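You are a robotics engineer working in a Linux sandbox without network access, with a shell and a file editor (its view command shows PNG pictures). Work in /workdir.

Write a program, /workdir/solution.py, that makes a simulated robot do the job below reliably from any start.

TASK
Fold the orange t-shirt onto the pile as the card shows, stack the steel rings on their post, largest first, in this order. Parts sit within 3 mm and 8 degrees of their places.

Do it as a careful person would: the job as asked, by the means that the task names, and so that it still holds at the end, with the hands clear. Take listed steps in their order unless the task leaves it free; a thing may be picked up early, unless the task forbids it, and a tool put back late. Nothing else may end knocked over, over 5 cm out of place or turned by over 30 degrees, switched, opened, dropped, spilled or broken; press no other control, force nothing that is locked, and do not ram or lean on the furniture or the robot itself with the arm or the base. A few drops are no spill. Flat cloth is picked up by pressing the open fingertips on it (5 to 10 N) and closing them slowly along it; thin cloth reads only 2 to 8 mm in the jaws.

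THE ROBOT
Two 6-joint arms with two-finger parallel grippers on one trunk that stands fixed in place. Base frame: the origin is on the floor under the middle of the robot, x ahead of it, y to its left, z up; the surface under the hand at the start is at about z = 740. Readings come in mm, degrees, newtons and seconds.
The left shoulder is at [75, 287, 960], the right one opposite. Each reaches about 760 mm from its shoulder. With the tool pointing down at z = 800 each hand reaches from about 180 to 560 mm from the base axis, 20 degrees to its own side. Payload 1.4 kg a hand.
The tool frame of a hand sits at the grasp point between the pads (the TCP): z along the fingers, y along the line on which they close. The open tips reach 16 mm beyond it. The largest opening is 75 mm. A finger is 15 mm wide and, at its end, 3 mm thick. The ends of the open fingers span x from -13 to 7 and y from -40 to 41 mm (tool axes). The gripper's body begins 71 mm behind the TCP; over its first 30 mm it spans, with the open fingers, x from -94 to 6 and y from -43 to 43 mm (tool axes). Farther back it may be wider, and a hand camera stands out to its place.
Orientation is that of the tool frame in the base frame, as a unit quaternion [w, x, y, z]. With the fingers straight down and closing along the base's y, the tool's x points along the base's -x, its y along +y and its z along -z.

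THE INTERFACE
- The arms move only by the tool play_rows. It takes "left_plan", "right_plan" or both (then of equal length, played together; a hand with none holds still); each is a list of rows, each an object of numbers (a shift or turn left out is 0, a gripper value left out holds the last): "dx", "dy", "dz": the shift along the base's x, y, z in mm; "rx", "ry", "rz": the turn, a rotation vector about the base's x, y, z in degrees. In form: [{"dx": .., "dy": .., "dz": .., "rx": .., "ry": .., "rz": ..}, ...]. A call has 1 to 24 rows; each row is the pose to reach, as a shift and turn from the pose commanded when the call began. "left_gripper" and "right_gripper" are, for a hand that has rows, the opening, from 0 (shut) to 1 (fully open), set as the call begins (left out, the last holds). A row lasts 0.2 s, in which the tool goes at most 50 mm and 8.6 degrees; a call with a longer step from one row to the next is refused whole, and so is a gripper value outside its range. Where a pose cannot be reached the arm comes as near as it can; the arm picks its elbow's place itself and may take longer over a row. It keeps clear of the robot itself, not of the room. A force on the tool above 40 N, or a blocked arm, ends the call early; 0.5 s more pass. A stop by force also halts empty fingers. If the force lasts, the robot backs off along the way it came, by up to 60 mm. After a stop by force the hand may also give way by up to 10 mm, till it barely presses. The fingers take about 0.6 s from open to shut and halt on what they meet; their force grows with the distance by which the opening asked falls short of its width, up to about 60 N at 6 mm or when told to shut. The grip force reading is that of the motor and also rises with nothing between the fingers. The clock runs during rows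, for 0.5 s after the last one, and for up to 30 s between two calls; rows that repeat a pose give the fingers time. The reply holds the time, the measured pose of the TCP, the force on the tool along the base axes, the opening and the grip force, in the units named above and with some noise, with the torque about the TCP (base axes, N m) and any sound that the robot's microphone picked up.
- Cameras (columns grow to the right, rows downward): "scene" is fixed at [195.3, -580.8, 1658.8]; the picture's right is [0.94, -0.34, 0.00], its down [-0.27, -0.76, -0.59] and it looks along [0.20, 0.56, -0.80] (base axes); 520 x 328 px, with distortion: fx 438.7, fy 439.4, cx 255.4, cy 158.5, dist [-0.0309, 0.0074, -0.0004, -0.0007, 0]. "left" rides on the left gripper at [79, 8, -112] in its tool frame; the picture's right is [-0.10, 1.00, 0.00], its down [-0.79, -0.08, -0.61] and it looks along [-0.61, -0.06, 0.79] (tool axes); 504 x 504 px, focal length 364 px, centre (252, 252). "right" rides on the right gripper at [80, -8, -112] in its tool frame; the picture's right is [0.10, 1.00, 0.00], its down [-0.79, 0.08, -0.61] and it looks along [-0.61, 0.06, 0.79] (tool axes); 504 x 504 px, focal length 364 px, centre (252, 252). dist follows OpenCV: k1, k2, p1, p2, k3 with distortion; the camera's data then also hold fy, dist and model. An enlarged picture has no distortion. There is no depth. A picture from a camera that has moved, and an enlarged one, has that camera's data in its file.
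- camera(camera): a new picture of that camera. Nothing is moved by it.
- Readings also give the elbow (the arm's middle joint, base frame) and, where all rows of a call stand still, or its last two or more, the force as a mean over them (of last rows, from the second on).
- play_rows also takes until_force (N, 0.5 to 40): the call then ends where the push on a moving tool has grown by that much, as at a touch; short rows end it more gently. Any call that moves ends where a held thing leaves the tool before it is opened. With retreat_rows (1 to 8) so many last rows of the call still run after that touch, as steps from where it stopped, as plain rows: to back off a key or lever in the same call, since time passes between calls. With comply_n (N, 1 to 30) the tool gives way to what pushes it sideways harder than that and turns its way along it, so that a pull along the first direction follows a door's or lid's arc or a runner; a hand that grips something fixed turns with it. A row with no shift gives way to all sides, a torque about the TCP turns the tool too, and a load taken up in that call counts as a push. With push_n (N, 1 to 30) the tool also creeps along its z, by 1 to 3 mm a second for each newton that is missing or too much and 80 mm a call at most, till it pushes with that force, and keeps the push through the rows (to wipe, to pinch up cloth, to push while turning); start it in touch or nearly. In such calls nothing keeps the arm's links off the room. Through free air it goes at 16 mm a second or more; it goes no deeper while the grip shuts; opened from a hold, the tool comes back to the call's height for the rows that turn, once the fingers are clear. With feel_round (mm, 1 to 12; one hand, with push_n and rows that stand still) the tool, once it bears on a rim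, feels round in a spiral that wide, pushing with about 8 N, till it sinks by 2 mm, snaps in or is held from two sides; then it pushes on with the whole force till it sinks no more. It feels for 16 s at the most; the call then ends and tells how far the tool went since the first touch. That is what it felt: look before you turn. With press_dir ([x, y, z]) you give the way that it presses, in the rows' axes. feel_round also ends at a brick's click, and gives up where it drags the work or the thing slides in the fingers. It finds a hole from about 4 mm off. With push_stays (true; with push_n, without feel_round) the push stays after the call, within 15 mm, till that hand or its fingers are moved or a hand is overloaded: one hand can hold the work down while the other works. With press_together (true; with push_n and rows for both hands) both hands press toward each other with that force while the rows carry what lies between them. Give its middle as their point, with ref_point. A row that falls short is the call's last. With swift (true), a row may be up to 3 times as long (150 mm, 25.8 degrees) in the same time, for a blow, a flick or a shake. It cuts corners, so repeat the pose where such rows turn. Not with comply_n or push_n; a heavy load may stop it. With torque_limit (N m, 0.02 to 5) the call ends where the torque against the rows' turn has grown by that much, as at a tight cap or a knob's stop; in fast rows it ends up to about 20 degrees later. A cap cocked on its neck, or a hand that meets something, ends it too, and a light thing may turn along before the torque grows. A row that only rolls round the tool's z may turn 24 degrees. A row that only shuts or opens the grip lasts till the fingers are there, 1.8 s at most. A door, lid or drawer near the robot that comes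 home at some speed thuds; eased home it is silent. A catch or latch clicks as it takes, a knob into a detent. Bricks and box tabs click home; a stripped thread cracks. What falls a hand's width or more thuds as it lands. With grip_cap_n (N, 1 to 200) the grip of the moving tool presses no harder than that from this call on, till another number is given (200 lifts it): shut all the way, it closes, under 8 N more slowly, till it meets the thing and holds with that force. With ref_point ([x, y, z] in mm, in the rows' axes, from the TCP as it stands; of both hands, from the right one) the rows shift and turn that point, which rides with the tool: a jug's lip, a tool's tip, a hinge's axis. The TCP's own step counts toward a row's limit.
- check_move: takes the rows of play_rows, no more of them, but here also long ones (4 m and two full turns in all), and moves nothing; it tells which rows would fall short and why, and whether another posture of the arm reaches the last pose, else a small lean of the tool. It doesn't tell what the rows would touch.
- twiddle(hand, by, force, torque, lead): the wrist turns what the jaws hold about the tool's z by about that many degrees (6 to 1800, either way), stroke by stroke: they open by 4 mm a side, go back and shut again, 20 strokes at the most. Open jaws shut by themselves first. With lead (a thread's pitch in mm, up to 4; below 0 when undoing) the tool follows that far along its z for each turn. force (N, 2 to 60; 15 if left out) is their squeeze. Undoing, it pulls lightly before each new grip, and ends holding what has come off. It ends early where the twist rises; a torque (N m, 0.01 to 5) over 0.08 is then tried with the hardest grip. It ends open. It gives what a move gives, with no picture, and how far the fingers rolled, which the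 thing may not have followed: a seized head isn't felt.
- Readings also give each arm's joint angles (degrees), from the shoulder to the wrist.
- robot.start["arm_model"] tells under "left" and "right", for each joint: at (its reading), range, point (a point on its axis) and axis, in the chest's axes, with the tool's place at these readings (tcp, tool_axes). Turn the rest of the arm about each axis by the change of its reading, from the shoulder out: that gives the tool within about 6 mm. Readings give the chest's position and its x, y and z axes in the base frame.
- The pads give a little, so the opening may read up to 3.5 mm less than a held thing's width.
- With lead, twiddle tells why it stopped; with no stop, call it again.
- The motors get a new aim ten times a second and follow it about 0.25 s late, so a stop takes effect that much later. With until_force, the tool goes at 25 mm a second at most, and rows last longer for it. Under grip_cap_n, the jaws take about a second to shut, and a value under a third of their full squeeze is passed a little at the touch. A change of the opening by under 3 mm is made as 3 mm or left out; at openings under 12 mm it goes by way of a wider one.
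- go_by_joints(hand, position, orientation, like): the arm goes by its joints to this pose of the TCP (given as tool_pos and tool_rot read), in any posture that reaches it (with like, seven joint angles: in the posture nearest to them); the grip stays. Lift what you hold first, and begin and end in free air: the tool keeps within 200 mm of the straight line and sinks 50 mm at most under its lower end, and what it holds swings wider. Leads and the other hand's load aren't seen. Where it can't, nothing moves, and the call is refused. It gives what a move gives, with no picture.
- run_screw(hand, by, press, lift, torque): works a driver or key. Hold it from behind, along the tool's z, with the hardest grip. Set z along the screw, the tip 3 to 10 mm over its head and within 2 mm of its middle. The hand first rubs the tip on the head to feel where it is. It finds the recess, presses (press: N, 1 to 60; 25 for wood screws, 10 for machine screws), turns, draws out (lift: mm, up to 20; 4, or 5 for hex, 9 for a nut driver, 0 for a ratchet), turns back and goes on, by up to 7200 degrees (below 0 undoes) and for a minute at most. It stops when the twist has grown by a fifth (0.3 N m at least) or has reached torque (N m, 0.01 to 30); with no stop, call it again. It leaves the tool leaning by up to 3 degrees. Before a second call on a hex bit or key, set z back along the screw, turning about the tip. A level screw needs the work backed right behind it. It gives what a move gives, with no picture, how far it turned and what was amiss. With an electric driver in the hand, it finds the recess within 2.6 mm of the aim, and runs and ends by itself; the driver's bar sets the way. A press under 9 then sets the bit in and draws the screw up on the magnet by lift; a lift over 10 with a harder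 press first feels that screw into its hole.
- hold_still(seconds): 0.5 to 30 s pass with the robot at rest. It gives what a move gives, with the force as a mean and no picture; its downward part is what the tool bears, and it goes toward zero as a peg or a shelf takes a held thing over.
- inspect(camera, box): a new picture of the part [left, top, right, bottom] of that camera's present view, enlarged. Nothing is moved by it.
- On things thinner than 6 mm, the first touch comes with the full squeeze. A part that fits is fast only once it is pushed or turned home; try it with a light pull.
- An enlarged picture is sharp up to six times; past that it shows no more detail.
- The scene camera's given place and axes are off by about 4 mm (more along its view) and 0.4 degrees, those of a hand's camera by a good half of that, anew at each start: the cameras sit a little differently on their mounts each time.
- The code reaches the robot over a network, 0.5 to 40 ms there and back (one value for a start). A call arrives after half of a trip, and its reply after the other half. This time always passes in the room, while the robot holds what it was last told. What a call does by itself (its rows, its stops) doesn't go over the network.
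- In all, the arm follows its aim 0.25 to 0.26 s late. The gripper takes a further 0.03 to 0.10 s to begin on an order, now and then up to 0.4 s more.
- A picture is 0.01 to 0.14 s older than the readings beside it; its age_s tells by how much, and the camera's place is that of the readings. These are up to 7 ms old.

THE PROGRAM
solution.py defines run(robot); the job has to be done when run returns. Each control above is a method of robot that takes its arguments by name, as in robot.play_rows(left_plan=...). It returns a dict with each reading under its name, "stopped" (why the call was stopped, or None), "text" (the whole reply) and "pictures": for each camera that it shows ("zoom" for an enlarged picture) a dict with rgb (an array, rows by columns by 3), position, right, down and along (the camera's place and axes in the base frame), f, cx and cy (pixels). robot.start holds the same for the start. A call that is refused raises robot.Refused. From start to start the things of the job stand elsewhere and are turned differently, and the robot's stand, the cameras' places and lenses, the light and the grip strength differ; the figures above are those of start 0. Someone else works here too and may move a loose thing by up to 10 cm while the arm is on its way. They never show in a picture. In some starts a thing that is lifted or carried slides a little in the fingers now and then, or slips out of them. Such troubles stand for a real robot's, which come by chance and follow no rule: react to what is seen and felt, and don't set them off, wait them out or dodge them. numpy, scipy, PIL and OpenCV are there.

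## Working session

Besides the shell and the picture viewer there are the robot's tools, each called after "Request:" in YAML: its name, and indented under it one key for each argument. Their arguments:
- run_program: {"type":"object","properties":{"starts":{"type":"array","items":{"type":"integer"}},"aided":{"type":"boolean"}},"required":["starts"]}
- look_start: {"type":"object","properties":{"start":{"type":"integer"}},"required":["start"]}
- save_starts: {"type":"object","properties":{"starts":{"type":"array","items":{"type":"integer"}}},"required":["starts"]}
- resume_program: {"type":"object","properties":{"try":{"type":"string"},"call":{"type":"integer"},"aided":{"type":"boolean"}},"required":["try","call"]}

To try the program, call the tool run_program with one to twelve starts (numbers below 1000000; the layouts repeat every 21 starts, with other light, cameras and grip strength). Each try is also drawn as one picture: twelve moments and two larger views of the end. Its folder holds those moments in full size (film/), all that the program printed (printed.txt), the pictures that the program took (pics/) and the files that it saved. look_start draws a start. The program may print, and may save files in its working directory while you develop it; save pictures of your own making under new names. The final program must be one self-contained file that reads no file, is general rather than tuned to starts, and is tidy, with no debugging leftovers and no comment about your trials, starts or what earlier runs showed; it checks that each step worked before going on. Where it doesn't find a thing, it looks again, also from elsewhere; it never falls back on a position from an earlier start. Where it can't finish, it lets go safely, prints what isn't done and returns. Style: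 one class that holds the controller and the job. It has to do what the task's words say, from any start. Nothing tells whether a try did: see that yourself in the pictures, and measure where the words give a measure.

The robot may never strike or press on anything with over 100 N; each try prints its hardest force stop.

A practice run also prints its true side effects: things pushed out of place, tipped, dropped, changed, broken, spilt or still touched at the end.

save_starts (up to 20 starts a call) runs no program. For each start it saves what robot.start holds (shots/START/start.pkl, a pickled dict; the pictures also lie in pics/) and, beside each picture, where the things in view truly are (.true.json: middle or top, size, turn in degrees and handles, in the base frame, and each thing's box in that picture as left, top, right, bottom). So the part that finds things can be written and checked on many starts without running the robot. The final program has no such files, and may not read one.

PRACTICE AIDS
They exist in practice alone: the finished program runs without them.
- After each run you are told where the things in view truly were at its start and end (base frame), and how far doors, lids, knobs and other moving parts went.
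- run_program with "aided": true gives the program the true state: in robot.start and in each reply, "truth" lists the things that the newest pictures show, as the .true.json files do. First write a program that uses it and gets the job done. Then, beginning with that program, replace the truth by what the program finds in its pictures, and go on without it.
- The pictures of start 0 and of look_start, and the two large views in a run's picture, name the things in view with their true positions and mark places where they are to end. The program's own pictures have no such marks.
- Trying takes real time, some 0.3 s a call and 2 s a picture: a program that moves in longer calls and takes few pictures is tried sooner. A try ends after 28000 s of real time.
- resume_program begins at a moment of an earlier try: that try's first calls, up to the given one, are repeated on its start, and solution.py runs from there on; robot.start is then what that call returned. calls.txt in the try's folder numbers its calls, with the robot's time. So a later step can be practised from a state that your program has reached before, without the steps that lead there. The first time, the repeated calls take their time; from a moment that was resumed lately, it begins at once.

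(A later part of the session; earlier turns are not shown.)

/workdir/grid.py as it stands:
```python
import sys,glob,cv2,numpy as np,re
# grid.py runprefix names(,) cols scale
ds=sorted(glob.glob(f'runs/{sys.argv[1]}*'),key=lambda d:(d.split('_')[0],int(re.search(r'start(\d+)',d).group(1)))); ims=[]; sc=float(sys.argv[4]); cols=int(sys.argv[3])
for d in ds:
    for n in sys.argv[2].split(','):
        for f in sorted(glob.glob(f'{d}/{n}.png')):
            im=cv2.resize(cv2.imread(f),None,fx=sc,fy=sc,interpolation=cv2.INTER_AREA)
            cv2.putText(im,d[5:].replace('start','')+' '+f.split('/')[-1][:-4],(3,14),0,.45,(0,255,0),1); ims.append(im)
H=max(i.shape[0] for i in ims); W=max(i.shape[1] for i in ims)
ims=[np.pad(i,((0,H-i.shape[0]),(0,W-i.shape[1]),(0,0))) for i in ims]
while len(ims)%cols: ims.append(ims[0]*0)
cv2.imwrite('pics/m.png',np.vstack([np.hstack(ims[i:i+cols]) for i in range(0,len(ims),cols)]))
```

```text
truly, parts that move: brown carton left bottom flap turns from 90 (shut) to 0 (open) degrees: 0 at the start, 0 to 0 on the way, 0 at the end; brown carton left wall turns from 90 (shut) to 0 (open) degrees: 2 at the start, 2 to 2 on the way, 2 at the end; brown carton front bottom flap turns from 90 (shut) to 0 (open) degrees: 0 at the start, 0 to 0 on the way, 0 at the end; brown carton left top flap turns from 90 (shut) to 0 (open) degrees: 0 at the start, 0 to 0 on the way, 0 at the end; brown carton front top flap turns from 90 (shut) to 0 (open) degrees: 0 at the start, 0 to 0 on the way, 0 at the end; brown carton back bottom flap turns from 90 (shut) to 0 (open) degrees: 0 at the start, 0 to 0 on the way, 0 at the end; brown carton back wall turns from 90 (shut) to 0 (open) degrees: 178 at the start, 178 to 178 on the way, 178 at the end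; brown carton back top flap turns from 90 (shut) to 0 (open) degrees: 0 at the start, 0 to 0 on the way, 0 at the end

start 2841: the program ran to its end; ended at 250 s after 171 calls; force stops 0; side effects: none; picture: runs/036_start2841/film.png
truly, at the start (base frame, mm): orange t-shirt middle [448.0, 327.0, 742.0], its own corners (two of the hem, then the upper outer ends) [[225.0, 150.0, 742.0], [209.0, 483.0, 742.0], [551.0, 585.0, 743.0], [575.0, 81.0, 743.0]], the middle of its top edge [651.0, 337.0, 742.0], 100% lying open; large ballast ring middle [485.0, -200.0, 746.0], turned -3.0 degrees; medium ballast ring middle [566.0, -89.0, 746.0], turned -52.0 degrees; small ballast ring middle [605.0, -170.0, 746.0], turned -39.0 degrees; tiny ballast ring middle [558.0, -278.0, 746.0], turned 44.0 degrees; brown carton left bottom flap middle [250.0, -560.0, 748.0], turned to 0.0 degrees (shut 90.0, open 0.0); probe box middle [230.0, -360.0, 755.0], turned -87.0 degrees; brown carton left wall middle [335.0, -560.0, 748.0], turned to 2.0 degrees (shut 90.0, open 0.0); brown carton front bottom flap middle [246.0, -595.0, 742.0], turned to 0.0 degrees (shut 90.0, open 0.0); gauge block box middle [320.0, -360.0, 754.0], turned -94.0 degrees; brown carton middle [335.0, -595.0, 742.0], turned -90.0 degrees; brown carton left top flap middle [420.0, -560.0, 748.0], turned to 0.0 degrees (shut 90.0, open 0.0); load cell box middle [410.0, -360.0, 760.0], turned -85.0 degrees; folded orange t-shirt middle [292.0, -121.0, 771.0], turned -88.0 degrees; brown carton front top flap middle [424.0, -595.0, 742.0], turned to 0.0 degrees (shut 90.0, open 0.0); folded orange t-shirt middle [302.0, -116.0, 750.0], turned -91.0 degrees
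truly, at the end (base frame, mm): orange t-shirt middle [298.0, -130.0, 796.0], its own corners (two of the hem, then the upper outer ends) [[399.0, -62.0, 794.0], [397.0, -168.0, 787.0], [316.0, -73.0, 791.0], [328.0, -183.0, 796.0]], the middle of its top edge [398.0, -116.0, 789.0], 24% lying open; large ballast ring middle [485.0, -200.0, 746.0], turned -3.0 degrees; medium ballast ring middle [566.0, -89.0, 746.0], turned -52.0 degrees; small ballast ring middle [605.0, -170.0, 746.0], turned -39.0 degrees; tiny ballast ring middle [558.0, -278.0, 746.0], turned 44.0 degrees; folded orange t-shirt middle [292.0, -121.0, 771.0], turned -88.0 degrees; folded orange t-shirt middle [302.0, -116.0, 750.0], turned -91.0 degrees; probe box middle [230.0, -360.0, 755.0], turned -87.0 degrees; gauge block box middle [320.0, -360.0, 754.0], turned -94.0 degrees; load cell box middle [410.0, -360.0, 760.0], turned -85.0 degrees; brown carton left bottom flap middle [250.0, -560.0, 748.0], turned to 0.0 degrees (shut 90.0, open 0.0); brown carton left wall middle [335.0, -560.0, 748.0], turned to 2.0 degrees (shut 90.0, open 0.0); address label middle [560.0, -380.0, 815.0], turned -90.0 degrees; brown carton front bottom flap middle [246.0, -595.0, 742.0], turned to 0.0 degrees (shut 90.0, open 0.0); brown carton left top flap middle [420.0, -560.0, 748.0], turned to 0.0 degrees (shut 90.0, open 0.0); brown carton middle [335.0, -595.0, 742.0], turned -90.0 degrees
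truly, parts that move: brown carton left bottom flap turns from 90 (shut) to 0 (open) degrees: 0 at the start, 0 to 0 on the way, 0 at the end; brown carton left wall turns from 90 (shut) to 0 (open) degrees: 2 at the start, 2 to 2 on the way, 2 at the end; brown carton front bottom flap turns from 90 (shut) to 0 (open) degrees: 0 at the start, 0 to 0 on the way, 0 at the end; brown carton left top flap turns from 90 (shut) to 0 (open) degrees: 0 at the start, 0 to 0 on the way, 0 at the end; brown carton front top flap turns from 90 (shut) to 0 (open) degrees: 0 at the start, 0 to 0 on the way, 0 at the end; brown carton back bottom flap turns from 90 (shut) to 0 (open) degrees: 0 at the start, 0 to 0 on the way, 0 at the end; brown carton back wall turns from 90 (shut) to 0 (open) degrees: 178 at the start, 178 to 178 on the way, 178 at the end

start 2864: the program ran to its end; ended at 256 s after 174 calls; force stops 0; side effects: none; picture: runs/036_start2864/film.png
truly, at the start (base frame, mm): orange t-shirt middle [410.0, 299.0, 742.0], its own corners (two of the hem, then the upper outer ends) [[194.0, 113.0, 742.0], [165.0, 444.0, 742.0], [502.0, 560.0, 743.0], [546.0, 57.0, 743.0]], the middle of its top edge [612.0, 316.0, 742.0], 100% lying open; large ballast ring middle [578.0, -137.0, 746.0], turned 79.0 degrees; medium ballast ring middle [623.0, 83.0, 746.0], turned -89.0 degrees; small ballast ring middle [494.0, -263.0, 746.0], turned -98.0 degrees; tiny ballast ring middle [567.0, -254.0, 746.0], turned -172.0 degrees; probe box middle [230.0, -360.0, 755.0], turned -87.0 degrees; brown carton left bottom flap middle [250.0, -560.0, 748.0], turned to 0.0 degrees (shut 90.0, open 0.0); gauge block box middle [320.0, -360.0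, 754.0], turned -94.0 degrees; brown carton left wall middle [335.0, -560.0, 748.0], turned to 2.0 degrees (shut 90.0, open 0.0); brown carton front bottom flap middle [246.0, -595.0, 742.0], turned to 0.0 degrees (shut 90.0, open 0.0); brown carton middle [335.0, -595.0, 742.0], turned -90.0 degrees; load cell box middle [410.0, -360.0, 760.0], turned -85.0 degrees; brown carton left top flap middle [420.0, -560.0, 748.0], turned to 0.0 degrees (shut 90.0, open 0.0); brown carton front top flap middle [424.0, -595.0, 742.0], turned to 0.0 degrees (shut 90.0, open 0.0); address label middle [560.0, -380.0, 815.0], turned -90.0 degrees; folded orange t-shirt middle [297.0, -151.0, 771.0], turned -90.0 degrees
truly, at the end (base frame, mm): orange t-shirt middle [303.0, -144.0, 795.0], its own corners (two of the hem, then the upper outer ends) [[395.0, -101.0, 787.0], [395.0, -188.0, 787.0], [321.0, -74.0, 793.0], [336.0, -162.0, 794.0]], the middle of its top edge [408.0, -140.0, 797.0], 24% lying open; large ballast ring middle [578.0, -137.0, 746.0], turned 79.0 degrees; medium ballast ring middle [623.0, 83.0, 746.0], turned -89.0 degrees; small ballast ring middle [494.0, -263.0, 746.0], turned -98.0 degrees; tiny ballast ring middle [567.0, -254.0, 746.0], turned -172.0 degrees; probe box middle [230.0, -360.0, 755.0], turned -87.0 degrees; gauge block box middle [320.0, -360.0, 754.0], turned -94.0 degrees; folded orange t-shirt middle [297.0, -151.0, 771.0], turned -90.0 degrees; folded orange t-shirt middle [307.0, -148.0, 750.0], turned -93.0 degrees; load cell box middle [410.0, -360.0, 760.0], turned -85.0 degrees; brown carton left bottom flap middle [250.0, -560.0, 748.0], turned to 0.0 degrees (shut 90.0, open 0.0); brown carton left wall middle [335.0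, -560.0, 748.0], turned to 2.0 degrees (shut 90.0, open 0.0); address label middle [560.0, -380.0, 815.0], turned -90.0 degrees; brown carton front bottom flap middle [246.0, -595.0, 742.0], turned to 0.0 degrees (shut 90.0, open 0.0); brown carton left top flap middle [420.0, -560.0, 748.0], turned to 0.0 degrees (shut 90.0, open 0.0); brown carton middle [335.0, -595.0, 742.0], turned -90.0 degrees
truly, parts that move: brown carton left bottom flap turns from 90 (shut) to 0 (open) degrees: 0 at the start, 0 to 0 on the way, 0 at the end; brown carton left wall turns from 90 (shut) to 0 (open) degrees: 2 at the start, 2 to 2 on the way, 2 at the end; brown carton front bottom flap turns from 90 (shut) to 0 (open) degrees: 0 at the start, 0 to 0 on the way, 0 at the end; brown carton left top flap turns from 90 (shut) to 0 (open) degrees: 0 at the start, 0 to 0 on the way, 0 at the end; brown carton front top flap turns from 90 (shut) to 0 (open) degrees: 0 at the start, 0 to 0 on the way, 0 at the end; brown carton back bottom flap turns from 90 (shut) to 0 (open) degrees: 0 at the start, 0 to 0 on the way, 0 at the end

start 2886: the program ran to its end; ended at 263 s after 177 calls; force stops 0; side effects: none; picture: runs/036_start2886/film.png
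truly, at the start (base frame, mm): orange t-shirt middle [412.0, 244.0, 742.0], its own corners (two of the hem, then the upper outer ends) [[181.0, 78.0, 742.0], [180.0, 411.0, 742.0], [527.0, 497.0, 743.0], [527.0, -8.0, 743.0]], the middle of its top edge [615.0, 244.0, 742.0], 100% lying open; large ballast ring middle [488.0, -303.0, 746.0], turned 11.0 degrees; medium ballast ring middle [598.0, -114.0, 746.0], turned 55.0 degrees; small ballast ring middle [600.0, -321.0, 746.0], turned -139.0 degrees; tiny ballast ring middle [522.0, -193.0, 746.0], turned 9.0 degrees; probe box middle [230.0, -410.0, 755.0], turned -87.0 degrees; gauge block box middle [320.0, -410.0, 754.0], turned -94.0 degrees; brown carton left bottom flap middle [250.0, -610.0, 748.0], turned to 0.0 degrees (shut 90.0, open 0.0); brown carton left wall middle [335.0, -610.0, 748.0], turned to 2.0 degrees (shut 90.0, open 0.0); brown carton front bottom flap middle [246.0, -645.0, 742.0], turned to 0.0 degrees (shut 90.0, open 0.0); load cell box middle [410.0, -410.0, 760.0], turned -85.0 degrees; brown carton middle [335.0, -645.0, 742.0], turned -90.0 degrees; brown carton left top flap middle [420.0, -610.0, 748.0], turned to 0.0 degrees (shut 90.0, open 0.0); folded orange t-shirt middle [289.0, -177.0, 771.0], turned -85.0 degrees; brown carton front top flap middle [424.0, -645.0, 742.0], turned to 0.0 degrees (shut 90.0, open 0.0); folded orange t-shirt middle [301.0, -169.0, 750.0], turned -88.0 degrees
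truly, at the end (base frame, mm): orange t-shirt middle [287.0, -169.0, 794.0], its own corners (two of the hem, then the upper outer ends) [[390.0, -109.0, 799.0], [386.0, -198.0, 796.0], [289.0, -110.0, 796.0], [305.0, -230.0, 796.0]], the middle of its top edge [388.0, -163.0, 789.0], 26% lying open; large ballast ring middle [488.0, -303.0, 746.0], turned 11.0 degrees; medium ballast ring middle [598.0, -114.0, 746.0], turned 55.0 degrees; small ballast ring middle [600.0, -321.0, 746.0], turned -139.0 degrees; tiny ballast ring middle [522.0, -193.0, 746.0], turned 9.0 degrees; folded orange t-shirt middle [288.0, -177.0, 771.0], turned -85.0 degrees; folded orange t-shirt middle [301.0, -169.0, 750.0], turned -88.0 degrees; probe box middle [230.0, -410.0, 755.0], turned -87.0 degrees; gauge block box middle [320.0, -410.0, 754.0], turned -94.0 degrees; load cell box middle [410.0, -410.0, 760.0], turned -85.0 degrees; address label middle [560.0, -430.0, 815.0], turned -90.0 degrees; brown carton left bottom flap middle [250.0, -610.0, 748.0], turned to 0.0 degrees (shut 90.0, open 0.0); brown carton left wall middle [335.0, -610.0, 748.0], turned to 2.0 degrees (shut 90.0, open 0.0); label feeder middle [586.0, -430.0, 777.0], turned -90.0 degrees; brown carton left top flap middle [420.0, -610.0, 748.0], turned to 0.0 degrees (shut 90.0, open 0.0); brown carton front bottom flap middle [246.0, -645.0, 742.0], turned to 0.0 degrees (shut 90.0, open 0.0)
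truly, parts that move: brown carton left bottom flap turns from 90 (shut) to 0 (open) degrees: 0 at the start, 0 to 0 on the way, 0 at the end; brown carton left wall turns from 90 (shut) to 0 (open) degrees: 2 at the start, 2 to 2 on the way, 2 at the end; brown carton front bottom flap turns from 90 (shut) to 0 (open) degrees: 0 at the start, 0 to 0 on the way, 0 at the end; brown carton left top flap turns from 90 (shut) to 0 (open) degrees: 0 at the start, 0 to 0 on the way, 0 at the end; brown carton front top flap turns from 90 (shut) to 0 (open) degrees: 0 at the start, 0 to 0 on the way, 0 at the end; brown carton back bottom flap turns from 90 (shut) to 0 (open) degrees: 0 at the start, 0 to 0 on the way, 0 at the end; brown carton back wall turns from 90 (shut) to 0 (open) degrees: 178 at the start, 178 to 178 on the way, 178 at the end

start 2911: the program ran to its end; ended at 284 s after 207 calls; force stops 0; side effects: none; picture: runs/036_start2911/film.png
truly, at the start (base frame, mm): orange t-shirt middle [422.0, 263.0, 742.0], its own corners (two of the hem, then the upper outer ends) [[208.0, 74.0, 742.0], [175.0, 406.0, 742.0], [512.0, 525.0, 743.0], [561.0, 23.0, 743.0]], the middle of its top edge [624.0, 283.0, 742.0], 100% lying open; large ballast ring middle [539.0, -214.0, 746.0], turned 6.0 degrees; medium ballast ring middle [605.0, -102.0, 746.0], turned -100.0 degrees; small ballast ring middle [545.0, -324.0, 746.0], turned 140.0 degrees; tiny ballast ring middle [471.0, -325.0, 746.0], turned -75.0 degrees; probe box middle [230.0, -410.0, 755.0], turned -87.0 degrees; gauge block box middle [320.0, -410.0, 754.0], turned -94.0 degrees; brown carton left bottom flap middle [250.0, -610.0, 748.0], turned to 0.0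 degrees (shut 90.0, open 0.0); brown carton left wall middle [335.0, -610.0, 748.0], turned to 2.0 degrees (shut 90.0, open 0.0); brown carton front bottom flap middle [246.0, -645.0, 742.0], turned to 0.0 degrees (shut 90.0, open 0.0); load cell box middle [410.0, -410.0, 760.0], turned -85.0 degrees; brown carton middle [335.0, -645.0, 742.0], turned -90.0 degrees; brown carton left top flap middle [420.0, -610.0, 748.0], turned to 0.0 degrees (shut 90.0, open 0.0); folded orange t-shirt middle [295.0, -171.0, 771.0], turned -89.0 degrees; folded orange t-shirt middle [305.0, -167.0, 750.0], turned -92.0 degrees; brown carton front top flap middle [424.0, -645.0, 742.0], turned to 0.0 degrees (shut 90.0, open 0.0)
truly, at the end (base frame, mm): orange t-shirt middle [298.0, -166.0, 797.0], its own corners (two of the hem, then the upper outer ends) [[404.0, -98.0, 800.0], [397.0, -192.0, 787.0], [323.0, -113.0, 791.0], [305.0, -207.0, 799.0]], the middle of its top edge [377.0, -174.0, 816.0], 22% lying open; large ballast ring middle [539.0, -214.0, 746.0], turned 6.0 degrees; medium ballast ring middle [605.0, -102.0, 746.0], turned -100.0 degrees; small ballast ring middle [545.0, -324.0, 746.0], turned 140.0 degrees; tiny ballast ring middle [471.0, -325.0, 746.0], turned -75.0 degrees; folded orange t-shirt middle [295.0, -171.0, 771.0], turned -89.0 degrees; folded orange t-shirt middle [305.0, -167.0, 750.0], turned -92.0 degrees; probe box middle [230.0, -410.0, 755.0], turned -87.0 degrees; gauge block box middle [320.0, -410.0, 754.0], turned -94.0 degrees; load cell box middle [410.0, -410.0, 760.0], turned -85.0 degrees; address label middle [560.0, -430.0, 815.0], turned -90.0 degrees; brown carton left bottom flap middle [250.0, -610.0, 748.0], turned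 to 0.0 degrees (shut 90.0, open 0.0); brown carton left wall middle [335.0, -610.0, 748.0], turned to 2.0 degrees (shut 90.0, open 0.0); label feeder middle [586.0, -430.0, 777.0], turned -90.0 degrees; brown carton left top flap middle [420.0, -610.0, 748.0], turned to 0.0 degrees (shut 90.0, open 0.0); brown carton front bottom flap middle [246.0, -645.0, 742.0], turned to 0.0 degrees (shut 90.0, open 0.0)
truly, parts that move: brown carton left bottom flap turns from 90 (shut) to 0 (open) degrees: 0 at the start, 0 to 0 on the way, 0 at the end; brown carton left wall turns from 90 (shut) to 0 (open) degrees: 2 at the start, 2 to 2 on the way, 2 at the end; brown carton front bottom flap turns from 90 (shut) to 0 (open) degrees: 0 at the start, 0 to 0 on the way, 0 at the end; brown carton left top flap turns from 90 (shut) to 0 (open) degrees: 0 at the start, 0 to 0 on the way, 0 at the end; brown carton front top flap turns from 90 (shut) to 0 (open) degrees: 0 at the start, 0 to 0 on the way, 0 at the end; brown carton back bottom flap turns from 90 (shut) to 0 (open) degrees: 0 at the start, 0 to 0 on the way, 0 at the end

start 2936: the program ran to its end; ended at 257 s after 173 calls; force stops 0; side effects: none; picture: runs/036_start2936/film.png
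truly, at the start (base frame, mm): orange t-shirt middle [422.0, 244.0, 742.0], its own corners (two of the hem, then the upper outer ends) [[202.0, 63.0, 742.0], [180.0, 396.0, 742.0], [520.0, 504.0, 743.0], [553.0, 0.0, 743.0]], the middle of its top edge [624.0, 257.0, 742.0], 100% lying open; large ballast ring middle [518.0, -225.0, 746.0], turned 117.0 degrees; medium ballast ring middle [516.0, -325.0, 746.0], turned -9.0 degrees; small ballast ring middle [510.0, -52.0, 746.0], turned -176.0 degrees; tiny ballast ring middle [576.0, -147.0, 746.0], turned 19.0 degrees; probe box middle [230.0, -410.0, 755.0], turned -87.0 degrees; gauge block box middle [320.0, -410.0, 754.0], turned -94.0 degrees; brown carton left bottom flap middle [250.0, -610.0, 748.0], turned to 0.0 degrees (shut 90.0, open 0.0); brown carton left wall middle [335.0, -610.0, 748.0], turned to 2.0 degrees (shut 90.0, open 0.0); load cell box middle [410.0, -410.0, 760.0], turned -85.0 degrees; brown carton front bottom flap middle [246.0, -645.0, 742.0], turned to 0.0 degrees (shut 90.0, open 0.0); folded orange t-shirt middle [295.0, -155.0, 771.0], turned -95.0 degrees; folded orange t-shirt middle [305.0, -157.0, 750.0], turned -97.0 degrees; brown carton middle [335.0, -645.0, 742.0], turned -90.0 degrees; brown carton left top flap middle [420.0, -610.0, 748.0], turned to 0.0 degrees (shut 90.0, open 0.0); brown carton front top flap middle [424.0, -645.0, 742.0], turned to 0.0 degrees (shut 90.0, open 0.0)
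truly, at the end (base frame, mm): orange t-shirt middle [296.0, -145.0, 795.0], its own corners (two of the hem, then the upper outer ends) [[406.0, -103.0, 789.0], [401.0, -197.0, 794.0], [306.0, -76.0, 791.0], [307.0, -190.0, 801.0]], the middle of its top edge [399.0, -150.0, 793.0], 24% lying open; large ballast ring middle [518.0, -225.0, 746.0], turned 117.0 degrees; medium ballast ring middle [516.0, -325.0, 746.0], turned -9.0 degrees; small ballast ring middle [510.0, -52.0, 746.0], turned -176.0 degrees; tiny ballast ring middle [576.0, -147.0, 746.0], turned 19.0 degrees; probe box middle [230.0, -410.0, 755.0], turned -87.0 degrees; folded orange t-shirt middle [295.0, -155.0, 771.0], turned -95.0 degrees; folded orange t-shirt middle [305.0, -157.0, 750.0], turned -97.0 degrees; gauge block box middle [320.0, -410.0, 754.0], turned -94.0 degrees; load cell box middle [410.0, -410.0, 760.0], turned -85.0 degrees; address label middle [560.0, -430.0, 815.0], turned -90.0 degrees; brown carton left bottom flap middle [250.0, -610.0, 748.0], turned to 0.0 degrees (shut 90.0, open 0.0); brown carton left wall middle [335.0, -610.0, 748.0], turned to 2.0 degrees (shut 90.0, open 0.0); label feeder middle [586.0, -430.0, 777.0], turned -90.0 degrees; brown carton left top flap middle [420.0, -610.0, 748.0], turned to 0.0 degrees (shut 90.0, open 0.0); brown carton front bottom flap middle [246.0, -645.0, 742.0], turned to 0.0 degrees (shut 90.0, open 0.0)
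truly, parts that move: brown carton left bottom flap turns from 90 (shut) to 0 (open) degrees: 0 at the start, 0 to 0 on the way, 0 at the end; brown carton left wall turns from 90 (shut) to 0 (open) degrees: 2 at the start, 2 to 2 on the way, 2 at the end; brown carton front bottom flap turns from 90 (shut) to 0 (open) degrees: 0 at the start, 0 to 0 on the way, 0 at the end; brown carton left top flap turns from 90 (shut) to 0 (open) degrees: 0 at the start, 0 to 0 on the way, 0 at the end; brown carton front top flap turns from 90 (shut) to 0 (open) degrees: 0 at the start, 0 to 0 on the way, 0 at the end; brown carton back bottom flap turns from 90 (shut) to 0 (open) degrees: 0 at the start, 0 to 0 on the way, 0 at the end; brown carton back wall turns from 90 (shut) to 0 (open) degrees: 178 at the start, 178 to 178 on the way, 178 at the end

start 2959: the program ran to its end; ended at 266 s after 181 calls; force stops 0; side effects: none; picture: runs/036_start2959/film.png
truly, at the start (base frame, mm): orange t-shirt middle [415.0, 208.0, 742.0], its own corners (two of the hem, then the upper outer ends) [[191.0, 32.0, 742.0], [177.0, 365.0, 742.0], [519.0, 465.0, 743.0], [540.0, -39.0, 743.0]], the middle of its top edge [618.0, 217.0, 742.0], 100% lying open; large ballast ring middle [540.0, -295.0, 746.0], turned -19.0 degrees; medium ballast ring middle [658.0, -5.0, 746.0], turned -61.0 degrees; small ballast ring middle [620.0, -196.0, 746.0], turned 16.0 degrees; tiny ballast ring middle [490.0, -411.0, 746.0], turned -135.0 degrees; folded orange t-shirt middle [305.0, -254.0, 771.0], turned -84.0 degrees; folded orange t-shirt middle [317.0, -246.0, 750.0], turned -86.0 degrees; gauge block box middle [320.0, -460.0, 754.0], turned -94.0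 degrees; probe box middle [230.0, -460.0, 755.0], turned -87.0 degrees; load cell box middle [410.0, -460.0, 760.0], turned -85.0 degrees; address label middle [560.0, -480.0, 815.0], turned -90.0 degrees
truly, at the end (base frame, mm): orange t-shirt middle [300.0, -263.0, 796.0], its own corners (two of the hem, then the upper outer ends) [[385.0, -193.0, 788.0], [406.0, -291.0, 789.0], [311.0, -207.0, 793.0], [330.0, -265.0, 802.0]], the middle of its top edge [395.0, -232.0, 796.0], 24% lying open; large ballast ring middle [540.0, -295.0, 746.0], turned -19.0 degrees; medium ballast ring middle [658.0, -5.0, 746.0], turned -61.0 degrees; small ballast ring middle [620.0, -196.0, 746.0], turned 16.0 degrees; tiny ballast ring middle [490.0, -411.0, 746.0], turned -135.0 degrees; folded orange t-shirt middle [305.0, -254.0, 771.0], turned -84.0 degrees; folded orange t-shirt middle [317.0, -246.0, 750.0], turned -86.0 degrees; probe box middle [230.0, -460.0, 755.0], turned -87.0 degrees; gauge block box middle [320.0, -460.0, 754.0], turned -94.0 degrees; load cell box middle [410.0, -460.0, 760.0], turned -85.0 degrees; address label middle [560.0, -480.0, 815.0], turned -90.0 degrees; brown carton left bottom flap middle [250.0, -660.0, 748.0], turned to 0.0 degrees (shut 90.0, open 0.0); brown carton left wall middle [335.0, -660.0, 748.0], turned to 2.0 degrees (shut 90.0, open 0.0); label feeder middle [586.0, -480.0, 777.0], turned -90.0 degrees; brown carton left top flap middle [420.0, -660.0, 748.0], turned to 0.0 degrees (shut 90.0, open 0.0); brown carton front bottom flap middle [246.0, -695.0, 742.0], turned to 0.0 degrees (shut 90.0, open 0.0)
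truly, parts that move: brown carton left bottom flap turns from 90 (shut) to 0 (open) degrees: 0 at the start, 0 to 0 on the way, 0 at the end; brown carton left wall turns from 90 (shut) to 0 (open) degrees: 2 at the start, 2 to 2 on the way, 2 at the end; brown carton left top flap turns from 90 (shut) to 0 (open) degrees: 0 at the start, 0 to 0 on the way, 0 at the end; brown carton front bottom flap turns from 90 (shut) to 0 (open) degrees: 0 at the start, 0 to 0 on the way, 0 at the end; brown carton front top flap turns from 90 (shut) to 0 (open) degrees: 0 at the start, 0 to 0 on the way, 0 at the end

start 2972: the program ran to its end; ended at 268 s after 182 calls; force stops 0; side effects: none; picture: runs/036_start2972/film.png
truly, at the start (base frame, mm): orange t-shirt middle [424.0, 228.0, 742.0], its own corners (two of the hem, then the upper outer ends) [[204.0, 46.0, 742.0], [182.0, 378.0, 742.0], [522.0, 487.0, 743.0], [555.0, -17.0, 743.0]], the middle of its top edge [626.0, 241.0, 742.0], 100% lying open; large ballast ring middle [491.0, -247.0, 746.0], turned -111.0 degrees; medium ballast ring middle [591.0, -194.0, 746.0], turned -174.0 degrees; small ballast ring middle [594.0, -305.0, 746.0], turned -123.0 degrees; tiny ballast ring middle [521.0, -316.0, 746.0], turned -101.0 degrees; probe box middle [230.0, -460.0, 755.0], turned -87.0 degrees; gauge block box middle [320.0, -460.0, 754.0], turned -94.0 degrees; brown carton left bottom flap middle [250.0, -660.0, 748.0], turned to 0.0 degrees (shut 90.0, open 0.0); load cell box middle [410.0, -460.0, 760.0], turned -85.0 degrees; brown carton left wall middle [335.0, -660.0, 748.0], turned to 2.0 degrees (shut 90.0, open 0.0); brown carton front bottom flap middle [246.0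, -695.0, 742.0], turned to 0.0 degrees (shut 90.0, open 0.0); brown carton middle [335.0, -695.0, 742.0], turned -90.0 degrees; brown carton left top flap middle [420.0, -660.0, 748.0], turned to 0.0 degrees (shut 90.0, open 0.0); folded orange t-shirt middle [293.0, -240.0, 771.0], turned -88.0 degrees; brown carton front top flap middle [424.0, -695.0, 742.0], turned to 0.0 degrees (shut 90.0, open 0.0); folded orange t-shirt middle [303.0, -235.0, 750.0], turned -90.0 degrees
truly, at the end (base frame, mm): orange t-shirt middle [293.0, -250.0, 795.0], its own corners (two of the hem, then the upper outer ends) [[395.0, -202.0, 791.0], [383.0, -271.0, 787.0], [295.0, -190.0, 792.0], [319.0, -305.0, 799.0]], the middle of its top edge [398.0, -235.0, 783.0], 25% lying open; large ballast ring middle [491.0, -247.0, 746.0], turned -111.0 degrees; medium ballast ring middle [591.0, -194.0, 746.0], turned -174.0 degrees; small ballast ring middle [594.0, -305.0, 746.0], turned -123.0 degrees; tiny ballast ring middle [521.0, -316.0, 746.0], turned -101.0 degrees; folded orange t-shirt middle [293.0, -240.0, 771.0], turned -88.0 degrees; folded orange t-shirt middle [303.0, -235.0, 750.0], turned -90.0 degrees; probe box middle [230.0, -460.0, 755.0], turned -87.0 degrees; gauge block box middle [320.0, -460.0, 754.0], turned -94.0 degrees; load cell box middle [410.0, -460.0, 760.0], turned -85.0 degrees; address label middle [560.0, -480.0, 815.0], turned -90.0 degrees; brown carton left bottom flap middle [250.0, -660.0, 748.0], turned to 0.0 degrees (shut 90.0, open 0.0); brown carton left wall middle [335.0, -660.0, 748.0], turned to 2.0 degrees (shut 90.0, open 0.0); label feeder middle [586.0, -480.0, 777.0], turned -90.0 degrees; brown carton left top flap middle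 [420.0, -660.0, 748.0], turned to 0.0 degrees (shut 90.0, open 0.0)
truly, parts that move: brown carton left bottom flap turns from 90 (shut) to 0 (open) degrees: 0 at the start, 0 to 0 on the way, 0 at the end; brown carton left wall turns from 90 (shut) to 0 (open) degrees: 2 at the start, 2 to 2 on the way, 2 at the end; brown carton front bottom flap turns from 90 (shut) to 0 (open) degrees: 0 at the start, 0 to 0 on the way, 0 at the end; brown carton left top flap turns from 90 (shut) to 0 (open) degrees: 0 at the start, 0 to 0 on the way, 0 at the end; brown carton front top flap turns from 90 (shut) to 0 (open) degrees: 0 at the start, 0 to 0 on the way, 0 at the end

start 2986: the program ran to its end; ended at 266 s after 181 calls; force stops 0; side effects: none; picture: runs/036_start2986/film.png
truly, at the start (base frame, mm): orange t-shirt middle [446.0, 179.0, 742.0], its own corners (two of the hem, then the upper outer ends) [[228.0, -4.0, 742.0], [203.0, 328.0, 742.0], [542.0, 440.0, 743.0], [580.0, -64.0, 743.0]], the middle of its top edge [648.0, 195.0, 742.0], 100% lying open; large ballast ring middle [530.0, -280.0, 746.0], turned -90.0 degrees; medium ballast ring middle [640.0, -117.0, 746.0], turned 70.0 degrees; small ballast ring middle [604.0, -238.0, 746.0], turned 67.0 degrees; tiny ballast ring middle [541.0, -379.0, 746.0], turned 68.0 degrees; probe box middle [280.0, -460.0, 755.0], turned -87.0 degrees; gauge block box middle [370.0, -460.0, 754.0], turned -94.0 degrees; brown carton left bottom flap middle [300.0, -660.0, 748.0], turned to 0.0 degrees (shut 90.0, open 0.0); brown carton front bottom flap middle [296.0, -695.0, 742.0], turned to 0.0 degrees (shut 90.0, open 0.0); load cell box middle [460.0, -460.0,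 760.0], turned -85.0 degrees; brown carton left wall middle [385.0, -660.0, 748.0], turned to 2.0 degrees (shut 90.0, open 0.0); brown carton middle [385.0, -695.0, 742.0], turned -90.0 degrees; folded orange t-shirt middle [341.0, -236.0, 771.0], turned -87.0 degrees; folded orange t-shirt middle [352.0, -230.0, 750.0], turned -90.0 degrees; brown carton left top flap middle [470.0, -660.0, 748.0], turned to 0.0 degrees (shut 90.0, open 0.0); brown carton front top flap middle [474.0, -695.0, 742.0], turned to 0.0 degrees (shut 90.0, open 0.0)
truly, at the end (base frame, mm): orange t-shirt middle [335.0, -234.0, 794.0], its own corners (two of the hem, then the upper outer ends) [[440.0, -192.0, 789.0], [435.0, -277.0, 788.0], [357.0, -171.0, 795.0], [352.0, -267.0, 801.0]], the middle of its top edge [436.0, -216.0, 798.0], 25% lying open; large ballast ring middle [530.0, -280.0, 746.0], turned -90.0 degrees; medium ballast ring middle [640.0, -117.0, 746.0], turned 70.0 degrees; small ballast ring middle [604.0, -238.0, 746.0], turned 67.0 degrees; tiny ballast ring middle [541.0, -379.0, 746.0], turned 68.0 degrees; folded orange t-shirt middle [341.0, -236.0, 771.0], turned -87.0 degrees; folded orange t-shirt middle [352.0, -230.0, 750.0], turned -90.0 degrees; probe box middle [280.0, -460.0, 755.0], turned -87.0 degrees; gauge block box middle [370.0, -460.0, 754.0], turned -94.0 degrees; load cell box middle [460.0, -460.0, 760.0], turned -85.0 degrees; brown carton left bottom flap middle [300.0, -660.0, 748.0], turned to 0.0 degrees (shut 90.0, open 0.0); address label middle [610.0, -480.0, 815.0], turned -90.0 degrees; brown carton left wall middle [385.0, -660.0, 748.0], turned to 2.0 degrees (shut 90.0, open 0.0); label feeder middle [636.0, -480.0,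 777.0], turned -90.0 degrees; brown carton left top flap middle [470.0, -660.0, 748.0], turned to 0.0 degrees (shut 90.0, open 0.0); brown carton middle [385.0, -695.0, 742.0], turned -90.0 degrees
truly, parts that move: brown carton left bottom flap turns from 90 (shut) to 0 (open) degrees: 0 at the start, 0 to 0 on the way, 0 at the end; brown carton front bottom flap turns from 90 (shut) to 0 (open) degrees: 0 at the start, 0 to 0 on the way, 0 at the end; brown carton left wall turns from 90 (shut) to 0 (open) degrees: 2 at the start, 2 to 2 on the way, 2 at the end; brown carton left top flap turns from 90 (shut) to 0 (open) degrees: 0 at the start, 0 to 0 on the way, 0 at the end; brown carton front top flap turns from 90 (shut) to 0 (open) degrees: 0 at the start, 0 to 0 on the way, 0 at the end

start 3010: the program ran to its end; ended at 284 s after 189 calls; force stops 0; side effects: none; picture: runs/036_start3010/film.png
truly, at the start (base frame, mm): orange t-shirt middle [421.0, 270.0, 742.0], its own corners (two of the hem, then the upper outer ends) [[202.0, 88.0, 742.0], [178.0, 420.0, 742.0], [518.0, 530.0, 743.0], [553.0, 27.0, 743.0]], the middle of its top edge [623.0, 285.0, 742.0], 100% lying open; large ballast ring middle [614.0, -129.0, 746.0], turned -100.0 degrees; medium ballast ring middle [569.0, -46.0, 746.0], turned 90.0 degrees; small ballast ring middle [477.0, 10.0, 746.0], turned 97.0 degrees; tiny ballast ring middle [400.0, -273.0, 746.0], turned -11.0 degrees; folded orange t-shirt middle [287.0, -106.0, 771.0], turned -88.0 degrees; folded orange t-shirt middle [298.0, -101.0, 750.0], turned -90.0 degrees; gauge block box middle [320.0, -360.0, 754.0], turned -94.0 degrees; load cell box middle [410.0, -360.0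, 760.0], turned -85.0 degrees; probe box middle [230.0, -360.0, 755.0], turned -87.0 degrees; address label middle [560.0, -380.0, 815.0], turned -90.0 degrees; label feeder middle [586.0, -380.0, 777.0], turned -90.0 degrees
truly, at the end (base frame, mm): orange t-shirt middle [276.0, -65.0, 786.0], its own corners (two of the hem, then the upper outer ends) [[279.0, 94.0, 747.0], [364.0, 28.0, 752.0], [265.0, -51.0, 787.0], [307.0, -160.0, 789.0]], the middle of its top edge [379.0, -88.0, 783.0], 31% lying open; large ballast ring middle [614.0, -129.0, 746.0], turned -100.0 degrees; medium ballast ring middle [569.0, -46.0, 746.0], turned 90.0 degrees; small ballast ring middle [477.0, 10.0, 746.0], turned 97.0 degrees; tiny ballast ring middle [400.0, -273.0, 746.0], turned -11.0 degrees; probe box middle [230.0, -360.0, 755.0], turned -87.0 degrees; gauge block box middle [320.0, -360.0, 754.0], turned -94.0 degrees; folded orange t-shirt middle [287.0, -106.0, 771.0], turned -88.0 degrees; folded orange t-shirt middle [298.0, -101.0, 750.0], turned -90.0 degrees; load cell box middle [410.0, -360.0, 760.0], turned -85.0 degrees; brown carton left bottom flap middle [250.0, -560.0, 748.0], turned to 0.0 degrees (shut 90.0, open 0.0); brown carton left wall middle [335.0, -560.0, 748.0], turned to 2.0 degrees (shut 90.0, open 0.0); address label middle [560.0, -380.0, 815.0], turned -90.0 degrees; brown carton front bottom flap middle [246.0, -595.0, 742.0], turned to 0.0 degrees (shut 90.0, open 0.0); brown carton left top flap middle [420.0, -560.0, 748.0], turned to 0.0 degrees (shut 90.0, open 0.0); brown carton middle [335.0, -595.0, 742.0], turned -90.0 degrees
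truly, parts that move: brown carton left top flap turns from 90 (shut) to 0 (open) degrees: 0 at the start, 0 to 0 on the way, 0 at the end; brown carton front top flap turns from 90 (shut) to 0 (open) degrees: 0 at the start, 0 to 0 on the way, 0 at the end; brown carton left wall turns from 90 (shut) to 0 (open) degrees: 2 at the start, 2 to 2 on the way, 2 at the end; brown carton left bottom flap turns from 90 (shut) to 0 (open) degrees: 0 at the start, 0 to 0 on the way, 0 at the end; brown carton front bottom flap turns from 90 (shut) to 0 (open) degrees: 0 at the start, 0 to 0 on the way, 0 at the end
```

```bash
cd /workdir && python3 st.py 036 release,stroke,dip | paste - - | cut -c1-330; grep -c behind.*True runs/036_start*/log.txt | cut -c15-18,27- | tr '\n' ' '; grep -o "STOP.*" runs/036_start*/log.txt | cut -c10-150; for d in runs/036_start*; do echo -n "${d: -4} "; grep -h "freed" $d/log.txt | tail -1 | awk '{printf "freed %d; ", $NF-42}'; grep -hE "^  (pat|stroked)" $d/log.txt | sed -E 's/ \[\[.*//' | tr '\n' ';'; echo; done; python3 grid.py 036 res0 4 1
```

```text
2773 cuffs R  76 L  58 top25 | hem R -20 L -25 | len 221 w 170 | pinched hem 92 72 neck 61 | hang z 254 258 n 235 cuffs 217 204 | fold -87 -82 far 101 120 v -69 -54 94 99 hem 117 94 neck 92,13 top 35	     {'release': (50, 4, 28), 'stroke': (34, 22, 13, 9, 14), 'dip': 18}
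2795 cuffs R  57 L  55 top29 | hem R -45 L -41 | len 232 w 185 | pinched hem 92 77 neck 70 | hang z 262 270 n 233 cuffs 214 202 | fold -97 -90 far 90 97 v -86 -81 88 118 hem 94 90 neck 100,3 top 34	     {'release': (30, 6, 0), 'stroke': (34, 22, 13, 9, 14), 'dip': 30}
2817 cuffs R  66 L  55 top28 | hem R -38 L -34 | len 230 w 174 | pinched hem 86 76 neck 66 | hang z 273 279 n 239 cuffs 211 217 | fold -81 -72 far 89 96 v -82 -81 85 104 hem 95 88 neck 99,3 top 36	     {'release': (36, 8, 14), 'stroke': (34, 22, 13, 9, 14), 'dip': 18}
2841 cuffs R  58 L  44 top34 | hem R -31 L -40 | len 230 w 186 | pinched hem 86 83 neck 69 | hang z 283 293 n 248 cuffs 222 230 | fold -80 -74 far 96 106 v -90 -84 65 94 hem 108 103 neck 106,1 top 38	     {'release': (50, 4, 28), 'stroke': (30, 17, 8, 4, 12), 'dip': 30}
2864 cuffs R  23 L  61 top36 | hem R -40 L -46 | len 227 w 167 | pinched hem 95 84 neck 74 | hang z 263 269 n 239 cuffs 206 221 | fold -85 -85 far 102 111 v -72 -60 78 90 hem 98 98 neck 111,11 top 38	     {'release': (30, 6, 0), 'stroke': (30, 17, 8, 4, 12), 'dip': 18}
2886 cuffs R  67 L  54 top23 | hem R -29 L -32 | len 229 w 182 | pinched hem 79 71 neck 65 | hang z 271 263 n 237 cuffs 203 206 | fold -93 -80 far 108 112 v -76 -72 93 101 hem 107 95 neck 100,5 top 34	     {'release': (36, 8, 14), 'stroke': (30, 17, 8, 4, 12), 'dip': 30}
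2911 cuffs R  32 L  56 top29 | hem R  -2 L -32 | len 216 w 168 | pinched hem 84 74 neck 66 | hang z 260 273 n 228 cuffs 222 204 | fold -83 -74 far 102 116 v -71 -65 78 79 hem 110 101 neck 81,-4 top 42	     {'release': (50, 4, 28), 'stroke': (34, 22, 13, 9, 14), 'dip': 18}
2936 cuffs R  46 L  61 top41 | hem R -36 L -37 | len 226 w 172 | pinched hem 85 87 neck 68 | hang z 275 269 n 236 cuffs 193 205 | fold -89 -64 far 99 105 v -74 -70 83 103 hem 106 109 neck 103,14 top 36	     {'release': (30, 6, 0), 'stroke': (34, 22, 13, 9, 14), 'dip': 30}
2959 cuffs R  15 L  43 top28 | hem R -42 L -35 | len 230 w 181 | pinched hem 88 83 neck 72 | hang z 271 273 n 232 cuffs 212 217 | fold -105 -84 far 75 95 v -107 -78 60 93 hem 85 96 neck 91,12 top 36	     {'release': (36, 8, 14), 'stroke': (34, 22, 13, 9, 14), 'dip': 18}
2972 cuffs R  52 L  32 top48 | hem R -40 L -35 | len 231 w 177 | pinched hem 76 79 neck 66 | hang z 277 268 n 228 cuffs 199 218 | fold -88 -75 far 98 108 v -109 -78 69 80 hem 103 88 neck 105,1 top 36	     {'release': (50, 4, 28), 'stroke': (30, 17, 8, 4, 12), 'dip': 30}
2986 cuffs R  36 L  51 top27 | hem R -29 L -49 | len 229 w 172 | pinched hem 85 86 neck 71 | hang z 268 270 n 232 cuffs 206 201 | fold -97 -91 far 96 101 v -85 -81 81 89 hem 101 91 neck 95,15 top 31	     {'release': (30, 6, 0), 'stroke': (30, 17, 8, 4, 12), 'dip': 18}
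3010 cuffs R  80 L  30 top38 | hem R -61 L -56 | len 234 w 166 | pinched hem 96 89 neck 73 | hang z 7 10 n 232 cuffs 194 210 | fold -119 -46 far -9 120 v -73 84 94 217 hem -1 81 neck 92,14 top 30	     {'release': (36, 8, 14), 'stroke': (30, 17, 8, 4, 12), 'dip': 30}
2773:0 2795:0 2817:1 2841:0 2864:0 2886:0 2911:1 2936:0 2959:0 2972:0 2986:0 3010:0 2773 freed 43;   pat (-25,) 9 top 41.0;  stroked top 41.0;  pat (65, 0) 7 top 41.0;  pat (-82, 0) 7 top 35.0;
2795 freed 36;   pat (-25,) 11 top 35.0;  stroked top 35.0;  pat (65, 0) 11 top 35.0;  pat (-82, 0) 9 top 34.0;
2817 freed 47;   pat (-25,) 12 top 44.0;  stroked top 44.0;  pat (65, 0) 11 top 45.0;  pat (-82, 0) 10 top 36.0;
2841 freed 44;   pat (-25,) 14 top 41.0;  stroked top 41.0;  pat (65, 0) 9 top 41.0;  pat (-82, 0) 9 top 38.0;
2864 freed 41;   pat (-25,) 6 top 40.0;  stroked top 47.0;  pat (65, 0) 7 top 47.0;  pat (-82, 0) 4 top 38.0;
2886 freed 39;   pat (-25,) 8 top 38.0;  stroked top 36.0;  pat (65, 0) 5 top 36.0;  pat (-82, 0) 6 top 34.0;
2911 freed 55;   pat (-25,) 9 top 54.0;  stroked top 43.0;  pat (65, 0) 6 top 43.0;  pat (-82, 26) 5 top 42.0;  pat (-82, -26) 3 top 42.0;
2936 freed 45;   pat (-25,) 7 top 44.0;  stroked top 42.0;  pat (65, 0) 8 top 42.0;  pat (-82, 26) 6 top 40.0;  pat (-82, -26) 2 top 36.0;
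2959 freed 45;   pat (-25,) 8 top 38.0;  stroked top 36.0;  pat (65, 0) 6 top 36.0;  pat (-82, 26) 3 top 36.0;  pat (-82, -26) 6 top 36.0;
2972 freed 41;   pat (-25,) 9 top 40.0;  stroked top 39.0;  pat (65, 0) 8 top 39.0;  pat (-82, 26) 4 top 40.0;  pat (-82, -26) 7 top 36.0;
2986 freed 44;   pat (-25,) 7 top 41.0;  stroked top 33.0;  pat (65, 0) 5 top 33.0;  pat (-82, 26) 6 top 34.0;  pat (-82, -26) 4 top 31.0;
3010 freed 49;   pat (-25,) 6 top 37.0;  stroked top 33.0;  pat (65, 0) -0 top 33.0;  pat (-82, 26) 6 top 30.0;  pat (-82, -26) 1 top 30.0;
```

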